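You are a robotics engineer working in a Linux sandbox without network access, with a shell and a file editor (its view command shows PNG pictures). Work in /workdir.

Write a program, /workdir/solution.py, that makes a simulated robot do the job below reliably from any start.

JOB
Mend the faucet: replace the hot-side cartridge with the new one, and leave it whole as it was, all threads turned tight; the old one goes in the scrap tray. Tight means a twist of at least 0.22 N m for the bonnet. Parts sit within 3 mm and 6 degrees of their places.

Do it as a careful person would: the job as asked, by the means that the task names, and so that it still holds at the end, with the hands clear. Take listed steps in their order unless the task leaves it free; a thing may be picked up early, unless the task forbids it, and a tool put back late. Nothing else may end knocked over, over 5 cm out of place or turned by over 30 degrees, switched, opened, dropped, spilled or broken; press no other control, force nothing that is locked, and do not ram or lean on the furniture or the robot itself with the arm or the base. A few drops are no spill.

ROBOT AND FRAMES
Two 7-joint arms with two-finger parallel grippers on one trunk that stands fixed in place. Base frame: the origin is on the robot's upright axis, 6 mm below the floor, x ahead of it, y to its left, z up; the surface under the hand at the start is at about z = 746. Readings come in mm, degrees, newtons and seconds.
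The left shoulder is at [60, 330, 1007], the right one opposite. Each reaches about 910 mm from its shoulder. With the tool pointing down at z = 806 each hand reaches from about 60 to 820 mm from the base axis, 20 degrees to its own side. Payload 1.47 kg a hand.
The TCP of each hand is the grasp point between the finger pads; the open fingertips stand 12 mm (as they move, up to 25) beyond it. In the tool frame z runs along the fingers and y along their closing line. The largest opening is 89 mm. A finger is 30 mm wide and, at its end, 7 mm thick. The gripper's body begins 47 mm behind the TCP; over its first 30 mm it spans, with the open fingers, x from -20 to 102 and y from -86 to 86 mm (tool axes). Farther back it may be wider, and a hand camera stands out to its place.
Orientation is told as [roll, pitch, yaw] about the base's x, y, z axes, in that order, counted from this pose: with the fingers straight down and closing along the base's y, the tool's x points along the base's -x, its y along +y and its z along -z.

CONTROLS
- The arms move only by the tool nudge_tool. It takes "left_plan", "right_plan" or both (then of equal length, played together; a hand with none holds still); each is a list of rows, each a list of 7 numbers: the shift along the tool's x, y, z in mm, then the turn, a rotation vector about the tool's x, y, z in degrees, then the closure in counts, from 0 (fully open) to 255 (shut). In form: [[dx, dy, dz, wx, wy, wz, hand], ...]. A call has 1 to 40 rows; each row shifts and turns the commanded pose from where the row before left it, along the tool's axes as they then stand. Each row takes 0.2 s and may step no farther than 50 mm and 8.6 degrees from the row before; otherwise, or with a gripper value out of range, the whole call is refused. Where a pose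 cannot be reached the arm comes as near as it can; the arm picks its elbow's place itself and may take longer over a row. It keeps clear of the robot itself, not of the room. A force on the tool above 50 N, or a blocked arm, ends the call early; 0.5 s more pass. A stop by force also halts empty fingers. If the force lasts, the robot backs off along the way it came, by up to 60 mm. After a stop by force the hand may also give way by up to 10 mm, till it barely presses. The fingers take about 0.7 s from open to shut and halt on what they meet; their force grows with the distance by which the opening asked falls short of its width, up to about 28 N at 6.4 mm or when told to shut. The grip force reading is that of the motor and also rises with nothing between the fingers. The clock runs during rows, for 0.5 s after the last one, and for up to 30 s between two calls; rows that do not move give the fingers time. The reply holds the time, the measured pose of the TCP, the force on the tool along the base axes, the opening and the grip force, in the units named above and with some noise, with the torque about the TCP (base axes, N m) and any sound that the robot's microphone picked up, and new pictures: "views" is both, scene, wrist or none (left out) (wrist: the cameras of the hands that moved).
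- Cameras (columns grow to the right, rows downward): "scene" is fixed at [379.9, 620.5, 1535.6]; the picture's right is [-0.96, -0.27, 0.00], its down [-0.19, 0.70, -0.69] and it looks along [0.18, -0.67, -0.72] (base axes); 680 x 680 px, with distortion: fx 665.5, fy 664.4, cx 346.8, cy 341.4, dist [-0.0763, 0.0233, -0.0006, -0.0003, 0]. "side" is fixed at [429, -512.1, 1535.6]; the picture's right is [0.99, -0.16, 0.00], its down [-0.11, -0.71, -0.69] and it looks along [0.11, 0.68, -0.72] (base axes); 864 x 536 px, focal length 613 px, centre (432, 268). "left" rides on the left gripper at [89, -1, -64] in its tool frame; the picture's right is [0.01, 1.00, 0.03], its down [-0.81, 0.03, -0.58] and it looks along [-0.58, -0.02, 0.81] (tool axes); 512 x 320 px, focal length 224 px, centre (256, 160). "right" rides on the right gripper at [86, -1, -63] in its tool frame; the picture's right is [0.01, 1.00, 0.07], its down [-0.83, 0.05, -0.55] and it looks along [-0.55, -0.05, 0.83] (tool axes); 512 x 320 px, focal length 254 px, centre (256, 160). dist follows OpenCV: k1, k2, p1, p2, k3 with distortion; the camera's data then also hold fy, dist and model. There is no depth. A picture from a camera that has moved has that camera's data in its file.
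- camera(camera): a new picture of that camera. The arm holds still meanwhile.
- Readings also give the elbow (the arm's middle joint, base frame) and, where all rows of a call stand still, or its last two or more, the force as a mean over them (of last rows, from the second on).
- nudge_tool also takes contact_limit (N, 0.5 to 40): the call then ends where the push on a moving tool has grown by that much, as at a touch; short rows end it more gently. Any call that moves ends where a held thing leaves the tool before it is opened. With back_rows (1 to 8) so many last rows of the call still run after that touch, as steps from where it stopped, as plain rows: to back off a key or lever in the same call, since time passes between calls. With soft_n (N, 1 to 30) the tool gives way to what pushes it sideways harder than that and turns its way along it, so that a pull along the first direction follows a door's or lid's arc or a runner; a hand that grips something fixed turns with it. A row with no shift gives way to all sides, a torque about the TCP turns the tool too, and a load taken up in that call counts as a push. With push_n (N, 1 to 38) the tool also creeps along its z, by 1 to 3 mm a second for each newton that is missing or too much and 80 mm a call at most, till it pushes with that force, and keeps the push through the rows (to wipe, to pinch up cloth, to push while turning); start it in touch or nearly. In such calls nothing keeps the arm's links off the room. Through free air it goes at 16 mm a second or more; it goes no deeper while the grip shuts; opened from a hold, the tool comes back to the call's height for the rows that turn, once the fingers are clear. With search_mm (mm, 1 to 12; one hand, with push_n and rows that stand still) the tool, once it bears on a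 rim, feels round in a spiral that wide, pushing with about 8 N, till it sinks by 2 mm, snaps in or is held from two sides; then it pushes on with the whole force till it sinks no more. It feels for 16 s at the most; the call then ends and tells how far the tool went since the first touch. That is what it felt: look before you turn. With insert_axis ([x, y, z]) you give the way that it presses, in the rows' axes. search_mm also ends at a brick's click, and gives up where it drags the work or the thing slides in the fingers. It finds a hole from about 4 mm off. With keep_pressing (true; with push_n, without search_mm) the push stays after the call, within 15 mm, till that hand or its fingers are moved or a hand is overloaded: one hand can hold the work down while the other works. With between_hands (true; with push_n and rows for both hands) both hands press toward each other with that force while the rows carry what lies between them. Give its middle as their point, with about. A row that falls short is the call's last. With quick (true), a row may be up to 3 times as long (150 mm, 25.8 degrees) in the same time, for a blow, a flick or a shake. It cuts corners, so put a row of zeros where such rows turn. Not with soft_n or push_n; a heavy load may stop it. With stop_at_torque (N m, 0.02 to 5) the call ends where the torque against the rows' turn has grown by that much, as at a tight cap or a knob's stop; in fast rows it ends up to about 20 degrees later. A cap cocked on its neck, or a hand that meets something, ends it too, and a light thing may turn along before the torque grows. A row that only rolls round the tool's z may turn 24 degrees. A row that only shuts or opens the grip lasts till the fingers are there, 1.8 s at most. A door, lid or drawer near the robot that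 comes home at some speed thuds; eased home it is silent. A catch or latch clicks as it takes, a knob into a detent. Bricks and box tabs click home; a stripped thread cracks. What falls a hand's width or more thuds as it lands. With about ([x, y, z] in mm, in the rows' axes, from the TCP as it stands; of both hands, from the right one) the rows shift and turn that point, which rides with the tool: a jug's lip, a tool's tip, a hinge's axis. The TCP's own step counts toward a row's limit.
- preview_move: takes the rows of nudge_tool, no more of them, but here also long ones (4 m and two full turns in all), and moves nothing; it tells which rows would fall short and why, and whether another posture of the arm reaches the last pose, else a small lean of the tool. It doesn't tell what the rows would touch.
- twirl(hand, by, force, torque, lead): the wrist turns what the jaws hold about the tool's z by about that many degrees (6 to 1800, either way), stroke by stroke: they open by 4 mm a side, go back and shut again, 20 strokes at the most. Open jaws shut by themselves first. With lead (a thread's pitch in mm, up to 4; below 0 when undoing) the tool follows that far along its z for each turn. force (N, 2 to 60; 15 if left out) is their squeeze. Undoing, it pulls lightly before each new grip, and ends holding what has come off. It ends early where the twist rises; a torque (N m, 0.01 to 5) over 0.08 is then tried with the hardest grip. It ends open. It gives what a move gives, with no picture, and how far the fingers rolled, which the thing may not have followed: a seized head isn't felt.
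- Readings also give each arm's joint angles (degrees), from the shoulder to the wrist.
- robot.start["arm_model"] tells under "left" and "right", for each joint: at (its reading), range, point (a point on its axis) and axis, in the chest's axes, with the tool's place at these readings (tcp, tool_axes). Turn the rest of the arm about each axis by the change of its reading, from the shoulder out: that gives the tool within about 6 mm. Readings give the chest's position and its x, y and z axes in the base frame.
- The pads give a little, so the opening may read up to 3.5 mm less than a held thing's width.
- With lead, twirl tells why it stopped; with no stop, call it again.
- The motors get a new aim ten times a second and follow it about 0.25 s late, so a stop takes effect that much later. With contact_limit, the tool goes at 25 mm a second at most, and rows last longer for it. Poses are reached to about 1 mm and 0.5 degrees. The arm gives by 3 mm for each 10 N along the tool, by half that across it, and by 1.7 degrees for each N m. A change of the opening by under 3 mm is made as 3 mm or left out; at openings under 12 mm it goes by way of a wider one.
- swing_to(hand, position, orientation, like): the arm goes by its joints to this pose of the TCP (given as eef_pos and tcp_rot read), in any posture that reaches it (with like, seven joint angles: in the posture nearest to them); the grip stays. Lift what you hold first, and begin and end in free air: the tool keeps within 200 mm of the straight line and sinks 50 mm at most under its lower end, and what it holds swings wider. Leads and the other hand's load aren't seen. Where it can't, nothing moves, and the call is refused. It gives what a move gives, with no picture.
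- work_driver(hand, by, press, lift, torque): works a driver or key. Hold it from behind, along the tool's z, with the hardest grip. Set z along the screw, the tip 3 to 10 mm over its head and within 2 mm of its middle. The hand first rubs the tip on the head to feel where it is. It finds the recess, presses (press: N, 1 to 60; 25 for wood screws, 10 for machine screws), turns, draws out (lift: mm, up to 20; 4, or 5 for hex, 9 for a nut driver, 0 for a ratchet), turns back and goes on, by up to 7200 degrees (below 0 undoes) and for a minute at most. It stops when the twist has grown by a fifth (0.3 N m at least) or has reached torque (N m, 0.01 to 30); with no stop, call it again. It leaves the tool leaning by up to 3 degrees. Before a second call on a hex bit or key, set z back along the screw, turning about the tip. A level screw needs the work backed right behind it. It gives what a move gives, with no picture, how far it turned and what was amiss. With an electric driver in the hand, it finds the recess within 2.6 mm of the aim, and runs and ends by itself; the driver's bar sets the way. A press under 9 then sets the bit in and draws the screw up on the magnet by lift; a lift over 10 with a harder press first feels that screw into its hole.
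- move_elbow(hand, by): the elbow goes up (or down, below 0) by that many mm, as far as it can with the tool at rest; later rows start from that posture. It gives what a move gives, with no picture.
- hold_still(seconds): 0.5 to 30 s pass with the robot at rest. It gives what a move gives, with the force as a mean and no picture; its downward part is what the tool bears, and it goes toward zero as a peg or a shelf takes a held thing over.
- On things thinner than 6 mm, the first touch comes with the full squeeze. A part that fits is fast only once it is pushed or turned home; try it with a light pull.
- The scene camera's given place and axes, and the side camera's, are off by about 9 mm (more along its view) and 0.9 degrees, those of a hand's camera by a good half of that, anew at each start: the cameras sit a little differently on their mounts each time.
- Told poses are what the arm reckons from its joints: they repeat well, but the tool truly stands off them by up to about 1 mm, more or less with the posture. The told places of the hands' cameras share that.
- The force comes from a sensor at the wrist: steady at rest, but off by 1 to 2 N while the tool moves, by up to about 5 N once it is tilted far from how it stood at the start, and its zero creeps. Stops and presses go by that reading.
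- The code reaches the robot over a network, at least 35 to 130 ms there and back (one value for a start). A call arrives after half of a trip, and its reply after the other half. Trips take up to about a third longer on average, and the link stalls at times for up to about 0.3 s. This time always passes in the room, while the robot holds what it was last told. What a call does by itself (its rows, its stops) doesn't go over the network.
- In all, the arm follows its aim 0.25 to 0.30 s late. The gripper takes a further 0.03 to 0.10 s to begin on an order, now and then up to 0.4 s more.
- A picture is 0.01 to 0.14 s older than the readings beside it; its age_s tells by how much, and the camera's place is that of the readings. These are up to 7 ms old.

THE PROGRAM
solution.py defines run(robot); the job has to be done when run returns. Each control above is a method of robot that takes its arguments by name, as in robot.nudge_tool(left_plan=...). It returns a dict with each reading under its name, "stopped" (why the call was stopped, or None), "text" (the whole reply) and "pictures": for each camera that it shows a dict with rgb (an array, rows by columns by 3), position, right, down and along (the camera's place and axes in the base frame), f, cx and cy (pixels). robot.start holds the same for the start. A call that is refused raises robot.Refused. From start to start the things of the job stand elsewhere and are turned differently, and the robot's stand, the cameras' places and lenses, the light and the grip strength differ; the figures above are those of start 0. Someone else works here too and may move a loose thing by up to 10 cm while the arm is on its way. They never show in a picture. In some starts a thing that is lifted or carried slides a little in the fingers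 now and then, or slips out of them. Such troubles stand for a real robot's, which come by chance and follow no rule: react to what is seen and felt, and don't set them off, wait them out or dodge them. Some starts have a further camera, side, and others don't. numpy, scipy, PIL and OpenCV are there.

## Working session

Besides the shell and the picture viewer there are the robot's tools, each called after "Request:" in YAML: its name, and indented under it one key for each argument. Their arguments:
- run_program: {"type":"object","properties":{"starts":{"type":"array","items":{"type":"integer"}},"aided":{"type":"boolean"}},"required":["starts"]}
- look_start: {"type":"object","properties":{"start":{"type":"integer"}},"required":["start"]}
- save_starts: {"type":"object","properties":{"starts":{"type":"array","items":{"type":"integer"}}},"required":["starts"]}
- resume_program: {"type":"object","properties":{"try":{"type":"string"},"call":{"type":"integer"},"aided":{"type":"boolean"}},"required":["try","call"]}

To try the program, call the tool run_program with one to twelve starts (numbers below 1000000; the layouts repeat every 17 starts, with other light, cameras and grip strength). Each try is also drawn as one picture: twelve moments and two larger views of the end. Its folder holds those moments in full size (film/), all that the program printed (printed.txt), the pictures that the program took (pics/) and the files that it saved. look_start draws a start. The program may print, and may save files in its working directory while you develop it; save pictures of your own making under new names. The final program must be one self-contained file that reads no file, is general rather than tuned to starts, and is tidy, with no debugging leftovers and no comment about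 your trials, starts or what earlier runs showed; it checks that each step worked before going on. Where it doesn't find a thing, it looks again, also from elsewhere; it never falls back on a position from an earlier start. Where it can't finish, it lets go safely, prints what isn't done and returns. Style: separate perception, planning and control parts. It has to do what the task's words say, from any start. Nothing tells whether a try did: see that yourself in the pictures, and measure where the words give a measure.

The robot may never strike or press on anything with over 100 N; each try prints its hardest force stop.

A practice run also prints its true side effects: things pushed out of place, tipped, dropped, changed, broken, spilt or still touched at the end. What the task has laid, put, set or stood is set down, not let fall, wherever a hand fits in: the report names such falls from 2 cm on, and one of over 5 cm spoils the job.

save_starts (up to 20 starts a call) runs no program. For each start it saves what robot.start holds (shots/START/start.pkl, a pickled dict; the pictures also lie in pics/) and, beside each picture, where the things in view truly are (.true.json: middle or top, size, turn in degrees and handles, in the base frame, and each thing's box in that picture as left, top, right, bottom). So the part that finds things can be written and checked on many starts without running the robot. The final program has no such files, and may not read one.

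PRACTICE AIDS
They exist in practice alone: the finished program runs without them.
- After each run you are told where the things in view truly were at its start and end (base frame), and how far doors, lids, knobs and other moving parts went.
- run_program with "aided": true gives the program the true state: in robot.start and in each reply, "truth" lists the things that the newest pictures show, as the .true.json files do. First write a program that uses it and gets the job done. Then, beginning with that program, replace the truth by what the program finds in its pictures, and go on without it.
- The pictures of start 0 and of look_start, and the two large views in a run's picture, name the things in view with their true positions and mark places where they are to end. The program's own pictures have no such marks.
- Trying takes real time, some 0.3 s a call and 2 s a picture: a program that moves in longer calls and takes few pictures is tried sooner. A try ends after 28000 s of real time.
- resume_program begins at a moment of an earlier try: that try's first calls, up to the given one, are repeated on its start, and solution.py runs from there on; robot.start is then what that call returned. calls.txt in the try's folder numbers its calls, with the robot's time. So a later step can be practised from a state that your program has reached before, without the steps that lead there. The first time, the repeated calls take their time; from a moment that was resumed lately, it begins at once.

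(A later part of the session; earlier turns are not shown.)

```bash
cd /workdir && cat src/c_perception.py
```

```text
# ======================================================================================
# Perception
# ======================================================================================

EDGE_BINS = 16
BRASS_THRESHOLD = 0.42
NO_BALLS = np.zeros((0, 4))


def sample(image, pixels):
    """Bilinear values of an image at (column, row) positions; zero outside it."""
    flat = np.clip(pixels, -9, 9999).reshape(len(pixels), -1, 2).astype(np.float32)
    return cv2.remap(image, flat, None, cv2.INTER_LINEAR).reshape(pixels.shape[:-1] + image.shape[2:])


class View:
    """A picture with its camera. For a hand camera, tool and opening tell where the fingers are."""

    def __init__(self, picture, tool=None, opening=0.0):
        self.rgb = picture["rgb"]
        self.size = np.array(self.rgb.shape[1::-1])
        axes = np.array([picture[key] for key in ("right", "down", "along")], float).T
        self.told = self.camera = Pose(np.array(picture["position"], float), axes)
        self.focal = np.array([picture["f"], picture.get("fy", picture["f"])])
        self.centre = np.array([picture["cx"], picture["cy"]]) - 0.5
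        self.bend = np.array(picture.get("dist", (0, 0))[:2], float)
        self.tool, self.opening = tool, opening

    def correct(self, mount):
        """Take the camera's error on its mount into account."""
        self.camera = self.told @ mount
        return self

    @cached_property
    def halved(self):
        """The same view with half as many pixels each way."""
        picture = dict(zip(("right", "down", "along"), self.camera.axes.T), position=self.camera.place,
                       **dict(zip(("f", "fy", "cx", "cy"), np.r_[self.focal, self.centre + 1] / 2)),
                       rgb=cv2.pyrDown(self.rgb), dist=self.bend)
        return View(picture, self.tool, self.opening)

    def _stretch(self, flat):
        square = np.minimum(np.sum(flat ** 2, axis=-1, keepdims=True), 2.5)
        return 1 + square * (self.bend[0] + square * self.bend[1])

    def project(self, points):
        local = self.camera.local(points)
        flat = local[..., :2] / np.maximum(local[..., 2:], 1.0)
        return flat * self._stretch(flat) * self.focal + self.centre

    def ray(self, pixels):
        flat = seen = (np.asarray(pixels) - self.centre) / self.focal
        for _ in range(4):
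            flat = seen / self._stretch(flat)
        return unit(np.concatenate([flat, np.ones_like(flat[..., :1])], axis=-1) @ self.camera.axes.T)

    def on_level(self, pixels, z):
        """Where the rays through pixels meet the level z."""
        rays = self.ray(pixels)
        return self.camera.place + rays * (z - self.camera.place[2]) / np.minimum(rays[..., 2:], -1e-3)

    def pixel_size(self, points):
        return np.maximum(self.camera.local(points)[..., 2], 1.0) / self.focal[0]

    @cached_property
    def log(self):
        return np.log(cv2.GaussianBlur(self.rgb.astype(np.float32), (0, 0), 0.7) + 20)

    @cached_property
    def clear(self):
        """One where the picture shows the room, zero where it shows the fingers."""
        mask = np.zeros(self.rgb.shape[:2], np.uint8)
        mask[2:-2, 2:-2] = 1
        if self.tool is not None:
            for box in corners(finger_boxes(self.opening)):
                outline = cv2.convexHull(self.project(self.tool.apply(box)).astype(np.int32))
                cv2.fillConvexPoly(mask, outline, 0)
        return cv2.erode(mask, np.ones((7, 7), np.uint8)).astype(np.float32)

    def clear_of(self, balls):
        """The same mask with some balls (x, y, z, radius) taken out as well."""
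        mask = self.clear.copy()
        sight = unit(balls[:, :3] - self.camera.place)
        side = unit(np.cross(sight, self.camera.axes[:, 1]))
        cosine, sine = level(np.arange(0, 360, 30.0)).T[:2, :, None]
        for ball, a, b in zip(balls, side, np.cross(sight, side)):
            if self.camera.local(ball[:3])[2] > 1.5 * ball[3]:
                outline = self.project(ball[:3] + (ball[3] + 2) * (cosine * a + sine * b))
                cv2.fillConvexPoly(mask, np.round(outline).astype(np.int32), 0)
        return mask

    @cached_property
    def tensor(self):
        """The products xx, xy and yy of the colour gradient."""
        gx, gy = (cv2.Scharr(self.log, cv2.CV_32F, *order) / 32 for order in ((1, 0), (0, 1)))
        return np.dstack([np.sum(a * b, axis=2) for a, b in ((gx, gx), (gx, gy), (gy, gy))])

    @cached_property
    def grain(self):
        """The squared gradient that noise and the bench's grain stay under."""
        return max(5 * np.median(self.tensor[..., 0] + self.tensor[..., 2]), 0.05 ** 2)

    def edge_match(self, tensor, normals):
        """The gradient across the normals, and from 0 to 1 how much it is like an edge there."""
        x, y = normals[..., 0], normals[..., 1]
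        across = np.maximum(tensor[..., 0] * x * x + 2 * tensor[..., 1] * x * y + tensor[..., 2] * y * y, 0)
        total = tensor[..., 0] + tensor[..., 2]
        return np.sqrt(across), np.maximum(3 * across - 2 * total, 0) / (total + self.grain)

    @cached_property
    def edge_maps(self):
        normals = level(np.arange(EDGE_BINS) * 180 / EDGE_BINS).astype(np.float32)
        return np.array([cv2.GaussianBlur(self.edge_match(self.tensor, n)[1], (0, 0), 1.0) for n in normals])

    def contour(self, shape, pose):
        """A shape's contour: its points, their pixels and their normals in the picture."""
        points, tangents = shape.contour(pose.local(self.camera.place))
        pixels = self.project(pose.apply(points))
        along = unit(self.project(pose.apply(points + 0.1 * tangents)) - pixels)
        return points, pixels, along[:, ::-1] * [1, -1]

    def sees(self, points, balls):
        """Which points are in the picture and hidden neither by the fingers nor by the balls."""
        return (sample(self.clear, self.project(points)) > 0.5) & in_sight(self.camera.place, points, balls)


def in_sight(eye, points, balls):
    offsets = balls[:, :3] - eye
    along = unit(points - eye) @ offsets.T
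    hit = np.sum(offsets ** 2, axis=1) - along ** 2 < balls[:, 3] ** 2
    return ~np.any(hit & (along > 0) & (along < np.linalg.norm(points - eye, axis=1)[:, None]), axis=1)


def peak_offsets(values, weights, offsets):
    """For each row of values, the offset of its weightiest local maximum, and its column."""
    inner = values[:, 1:-1]
    peaks = (inner >= values[:, :-2]) & (inner > values[:, 2:])
    best = np.argmax(np.where(peaks, weights[:, 1:-1], -1), axis=1) + 1
    rows = np.arange(len(values))
    before, top, after = (values[rows, best + step] for step in (-1, 0, 1))
    fraction = np.clip((after - before) / np.maximum(4 * top - 2 * before - 2 * after, 1e-9), -1, 1)
    return offsets[best] + fraction * (offsets[1] - offsets[0]), best


# ---- The handles' caps, and the hand cameras' places ----------------------------------

HOT, COLD = 0, 1
CAP_TINTS = np.float32([(1, -1.4, 0.4), (-1, 0, 1)])


def cap_likeness(view, side, spots, size):
    """How much the picture looks like a red or blue disc in a white ring, lying level at some spots."""
    ring = level(np.arange(0, 360, 30.0)) * CAP_RADIUS * size
    disc, rim = (sample(view.log, view.project(spots[:, None] + band))
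                 for band in (0.5 * ring, 1.25 * ring - 1.5 * UP))
    whiter = rim.min(axis=2) - disc.min(axis=2)
    tinted = (disc - rim) @ CAP_TINTS[side]
    neutral = np.ptp(rim, axis=2).mean(axis=1) < 0.5
    return np.percentile(np.minimum(whiter, tinted), 12, axis=1) * neutral


def cap_candidates(view, side, z):
    """Places on the level z where the picture may show a cap, with their likeness, best first."""
    tint = cv2.morphologyEx(view.log @ CAP_TINTS[side], cv2.MORPH_TOPHAT, np.ones((45, 45), np.uint8))
    spots = view.on_level(np.argwhere(tint * view.clear > max(0.15, np.percentile(tint, 88)))[:, ::-1], z)
    found = []
    if len(spots):
        likeness = np.max([cap_likeness(view, side, spots, size) for size in (0.85, 1.0, 1.15, 1.3)], axis=0)
        while likeness.max() > 0.2 and len(found) < 6:
            found.append((spots[likeness.argmax()], likeness.max()))
            likeness[apart(spots, found[-1][0]) < 20] = 0
    return found


def find_caps(views, z):
    """The likeliest pair of a red and a blue cap, taken to lie at level z, or None."""
    reds, blues = ([found for view in views for found in cap_candidates(view, side, z)] for side in (HOT, COLD))
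    pairs = [(a * b, np.array([hot, cold])) for hot, a in reds for cold, b in blues
             if 0.75 < apart(hot, cold) / HANDLE_SPACING < 1.4]
    return max(pairs, key=lambda pair: pair[0])[1] if pairs else None


def cap_pixel(view, side, near):
    """The pixel of a cap's exact middle, or None where no whole cap shows near that point."""
    spots = [spot for spot, _ in cap_candidates(view, side, near[2]) if apart(spot, near) < 60]
    if not spots:
        return None
    spot, radius = spots[0], CAP_RADIUS
    out = level(np.arange(0, 360, 7.5))
    paleness = np.exp(view.log[..., 1 if side == HOT else 0])
    for span in (3.0, 1.5):
        radii = radius + np.linspace(-span, span, 25)
        pixels = view.project(spot + out[:, None] * radii[:, None])
        slope = ndimage.gaussian_filter1d(sample(paleness, pixels), 2, axis=1, order=1, mode="nearest")
        edge, _ = peak_offsets(slope, slope, radii)
        circle = least_squares(lambda x: out[:, :2] @ x[:2] + x[2] - edge, [0, 0, radius],
                               loss="cauchy", f_scale=0.2)
        spot, radius = spot + [*circle.x[:2], 0], circle.x[2]
    roughness = np.percentile(np.abs(circle.fun), 80)
    is_round = roughness < 0.15 + 0.3 * view.pixel_size(spot) and 0.65 < radius / CAP_RADIUS < 1.45
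    return view.project(spot) if is_round and sample(view.clear, pixels).mean() > 0.9 else None


def sightings_in(views, caps, sides=(HOT, COLD)):
    """The (view, side, pixel) of each cap that some views show."""
    found = [(view, side, cap_pixel(view, side, caps[side])) for view in views for side in sides]
    return [sighting for sighting in found if sighting[2] is not None]


def adjust(sightings, caps, caps_doubt):
    """The caps' places and the camera's mount error that explain some sightings."""
    def unpack(x):
        return caps + x[6:].reshape(2, 3), Pose(x[:3], turn(x[3:6]))

    def misses(x):
        places, mount = unpack(x)
        seen = [(view.correct(mount).project(places[side]) - pixel) * view.pixel_size(places[side]) / 0.25
                for view, side, pixel in sightings]
        seen = np.arcsinh(np.ravel(seen) / 2) * 2
        return np.r_[seen, x[:3] / 4, x[3:6] / 0.5, x[6:] / caps_doubt, (places[0, 2] - places[1, 2]) / 0.4]

    solution = least_squares(misses, np.zeros(12))
    return *unpack(solution.x), 0.25 * np.sqrt(np.mean(solution.fun[:2 * len(sightings)] ** 2))


# ---- Loose things, found by their contours --------------------------------------------

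@dataclass
class Match:
    shape: object
    pose: Pose
    score: float = 0.0

    @property
    def middle(self):
        return self.pose.apply(self.shape.middle)


def scan(view, thing, rests, floor, wanted, balls):
    """The best rough matches in one view for a thing that lies on a floor in one of some rests.

    wanted tells for points whether to search there; what the balls cover is left out.
    """
    tile, pad = 64, 200
    mask = view.clear_of(balls)
    maps = np.pad(view.edge_maps * mask + 0.2 * (1 - mask), ((0, 0), (pad, pad), (pad, pad)),
                  constant_values=0.2)
    busy = cv2.dilate(cv2.blur(view.edge_maps.max(axis=0) * mask, (5, 5)), np.ones((tile, tile), np.uint8))
    shifts = np.mgrid[0:tile, 0:tile].reshape(2, -1).T - tile // 2
    shifts = shifts[shifts.sum(axis=1) % 2 == 0]
    stride = np.array([1, maps.shape[2]])
    shape, poses, matches = thing.shape, thing.poses_on(floor, rests), []
    for centre in np.mgrid[tile // 2:view.size[0]:tile, tile // 2:view.size[1]:tile].reshape(2, -1).T:
        tried = shifts[wanted(view.on_level(centre + shifts, floor + 15))]
        if not len(tried) or sample(busy, centre[None])[0] < 0.4:
            continue
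        for pose in poses:
            middle = pose.apply(shape.middle)
            _, pixels, normals = view.contour(shape, pose.shifted(view.on_level(centre, middle[2]) - middle))
            if np.abs(pixels - centre).max() > pad - tile:
                continue
            bins = np.round(bearing(normals.T) * EDGE_BINS / 180).astype(int) % EDGE_BINS
            cells = bins * maps[0].size + (np.round(pixels).astype(int) + pad) @ stride
            scores = maps.ravel()[cells[:, None] + tried @ stride].mean(axis=0)
            best = view.on_level(centre + tried[scores.argmax()], middle[2])
            matches.append(Match(shape, pose.shifted(best - middle), scores.max()))
    return distinct(matches, 14, alike=4)


def distinct(matches, count, alike=1):
    """The best matches, with at most so many alike ones at one spot."""
    kept = []
    for match in sorted(matches, key=lambda m: -m.score):
        if len(kept) < count and sum(apart(match.middle, other.middle) < 25 for other in kept) < alike:
            kept.append(match)
    return kept


def edge_offsets(view, shape, pose, balls, span):
    """For the visible contour: points, normals, pixels to the nearest edge, its quality; share seen."""
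    points, pixels, normals = view.contour(shape, pose)
    offsets = np.arange(-span, span + 0.1, 0.5)
    tensor = sample(view.tensor, pixels[:, None] + normals[:, None] * offsets[:, None])
    strength, likeness = view.edge_match(tensor, normals[:, None])
    weights = likeness * np.sqrt(strength) * np.exp(-(offsets / span) ** 2)
    miss, column = peak_offsets(strength, weights, offsets)
    quality = likeness[np.arange(len(miss)), column] * (np.abs(miss) < span - 0.4)
    seen = view.sees(pose.apply(points), balls)
    return pose.apply(points)[seen], normals[seen], miss[seen], quality[seen], seen.mean()


def refine(shape, guess, views, balls, doubt, spans=(4, 3, 2, 2)):
    """Fit a shape's pose to the edges in some views.

    doubt is how far the guess may be off along and about the base's axes.
    """
    pivot = guess.apply(shape.middle)
    prior = np.diag(1 / np.square(doubt, dtype=float))
    change, pose = np.zeros(6), guess
    for span in spans:
        normal, pull = prior.copy(), -prior @ change
        for view in views:
            points, normals, miss, quality, _ = edge_offsets(view, shape, pose, balls, span)
            arms = points - pose.apply(shape.middle)
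            motions = list(np.eye(3)) + [np.cross(np.radians(axis), arms) for axis in np.eye(3)]
            pixels = view.project(points)
            slopes = np.array([np.sum((view.project(points + m) - pixels) * normals, axis=1) for m in motions])
            weights = 0.3 * quality / (1 + (3 * miss / span) ** 2)
            normal += (slopes * weights) @ slopes.T
            pull += slopes @ (weights * miss)
        change += np.linalg.solve(normal, pull)
        turned = turn(change[3:]) @ guess.axes
        pose = Pose(pivot + change[:3] - turned @ shape.middle, turned)
    return Match(shape, pose, support(shape, pose, views, balls))


def support(shape, pose, views, balls):
    """From 0 to 1, how much of a shape's visible contour lies on edges, in its weakest direction."""
    agreed = shown = 0.0
    for view in views:
        _, normals, miss, quality, share = edge_offsets(view, shape, pose, balls, 3)
        if share > 0.15:
            slack = max(1.2, 0.8 / view.pixel_size(pose.place))
            on_edge = quality * np.exp(-0.5 * (miss / slack) ** 2)
            agreed += share * eigvalsh(normals.T * on_edge @ normals, normals.T @ normals + np.eye(2))[0]
            shown += share
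    return agreed / max(shown, 0.4)


def brassiness(views, match, balls):
    """How much redder than blue a thing looks about its axis: high for brass, low for grey."""
    axis = line(UP * 4, 1.3 * match.shape.middle, 3)
    points = match.pose.apply(np.vstack([axis + 6 * out for out in level(np.arange(0, 360, 72.0))]))
    colours = np.vstack([sample(view.log, view.project(points))[view.sees(points, balls)] for view in views])
    return np.median(colours[:, 0] - colours[:, 2]) if len(colours) else 0.0


def fit_resting(shape, guess, views, balls):
    """Fit a thing that stands, lies or leans near a guess. A round one that lies flat cannot rock."""
    rocking = 0.01 if guess.tilt < 10 or shape.period == 1 and (guess.tilt + 10) % 90 < 20 else 8
    doubt = [8, 8, 0.2 + rocking / 4, rocking, rocking, 10]
    return best_of(refine(shape, guess, views, balls, doubt, spans) for spans in ((3, 3, 2), (7, 5, 4, 3, 2)))


def best_of(matches):
    return max(matches, key=lambda match: match.score)


def polish(thing, guess, views, balls):
    """The best fit among several that begin around a guess, and among a thing's sizes."""
    steps = np.vstack([np.zeros(3), 4 * level(np.arange(0, 360, 72.0))])
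    return best_of(fit_resting(shape, guess.shifted(step), views, balls)
                   for shape, step in product(thing.sizes or [thing.shape], steps))


def find_resting(thing, views, room, wanted, hints=()):
    """Matches for a loose thing where it is wanted, fitted to all the views, best first.

    Hints are poses found from afar. With them the views are from near by: they are also scanned at half
    their size, and for a thing that leans on a ledge.
    """
    def on_floor(z, points):
        return wanted(points) & (room.floor(points) == z)

    def by_ledge(points):
        return wanted(points) & room.is_by_ledge(points)

    if not views:
        return []
    scanned, searches = list(views), [(thing.rests, z, partial(on_floor, z)) for z in room.levels]
    if hints:
        scanned += [view.halved for view in views]
        searches.append((thing.props, room.faucet.bench + TRAY_FLOOR / 2, by_ledge))
    rough = [match for view, search in product(scanned, searches) for match in scan(view, thing, *search, room.balls)]
    fits = [fit_resting(thing.shape, match.pose, views, room.balls) for match in distinct(rough, 30, alike=8)]
    guesses = [*hints, *(fit.pose for fit in distinct(fits, 2 if hints else 5))]
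    fits = [polish(thing, guess, views, room.balls) for guess in guesses]
    for fit in fits:
        fit.score -= np.clip(1.5 * thing.tint * (BRASS_THRESHOLD - brassiness(views, fit, room.balls)), 0, 0.3)
    return distinct(fits, 3)


def fit_on_axis(part, views, room, rises):
    """Fit a part on the faucet's axis, about so far above its seat and turned any way."""
    guesses = [Pose(part.seat.place + UP * rise, turn(UP * yaw) @ part.seat.axes)
               for rise in rises for yaw in range(-(part.shape.period // 2), part.shape.period // 2 + 1, 9)]
    return best_of(refine(part.shape, guess, views, room.balls, [0.2, 0.2, 1.5, 0.01, 0.01, 8], (4, 3, 2))
                   for guess in guesses)


def fit_in_hand(view, shape, expected):
    """Where a held part is now; it may have slid down between the fingers."""
    fits = [refine(shape, expected.shifted(-UP * slide), [view], NO_BALLS, [0.15, 0.15, 2, 0.01, 0.01, 0.01], (3, 2))
            for slide in range(-3, 20, 3)]
    return max(fits, key=lambda fit: fit.score - 0.002 * abs(fit.pose.place - expected.place)[2])


# ---- The bench and the leaflet --------------------------------------------------------

def bare_spots(views, faucet, radius):
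    """Points of the bench around which the views show nothing but bare wood."""
    cell = 4
    x, y = np.mgrid[-420:120:cell, -560:560:cell]
    grid = faucet.frame.place + np.dstack([x, y, np.zeros_like(x)])
    bare = np.zeros(x.shape, bool)
    disc = cv2.getStructuringElement(cv2.MORPH_ELLIPSE, (2 * radius // cell + 1,) * 2)
    for view in views:
        detail = np.linalg.norm(view.log - cv2.GaussianBlur(view.log, (0, 0), 2.0), axis=2)
        plain = (cv2.blur(detail, (3, 3)) < 0.04 + 2 * np.median(detail)) * view.clear
        plain = cv2.erode(plain, np.ones((3, 3), np.uint8))
        bare |= cv2.erode((sample(plain, view.project(grid)) > 0.5).astype(np.uint8), disc) > 0
    return grid[::5, ::5][bare[::5, ::5]]


def find_leaflet(views, faucet):
    """The frame of the leaflet's lower edge behind the faucet, x pointing into the leaflet."""
    depths, widths = np.arange(55.0, 300, 1.5), np.arange(-460.0, 460, 10)
    best, found = 0.0, None
    for slant in np.arange(-26, 26.1, 0.5):
        frame = faucet.frame @ Pose(np.zeros(3), turn(UP * slant))
        grid = frame.apply(np.dstack([*np.meshgrid(depths, widths), np.zeros((len(widths), len(depths)))]))
        steps = 0
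        for view in views:
            pixels = view.project(grid)
            paler = np.gradient(sample(view.log, pixels)[..., 2], axis=1)
            steps = steps + np.tanh(paler / 0.06) * sample(view.clear, pixels)
        steps = ndimage.uniform_filter1d(steps, int(LEAFLET_WIDTH / 10), axis=0, mode="constant")
        if steps.max() > best:
            best, found = steps.max(), Pose(grid.reshape(-1, 3)[steps.argmax()], frame.axes)
    return found if best > 0.5 else faucet.frame @ Pose(np.array([120.0, 0, 0]))
```

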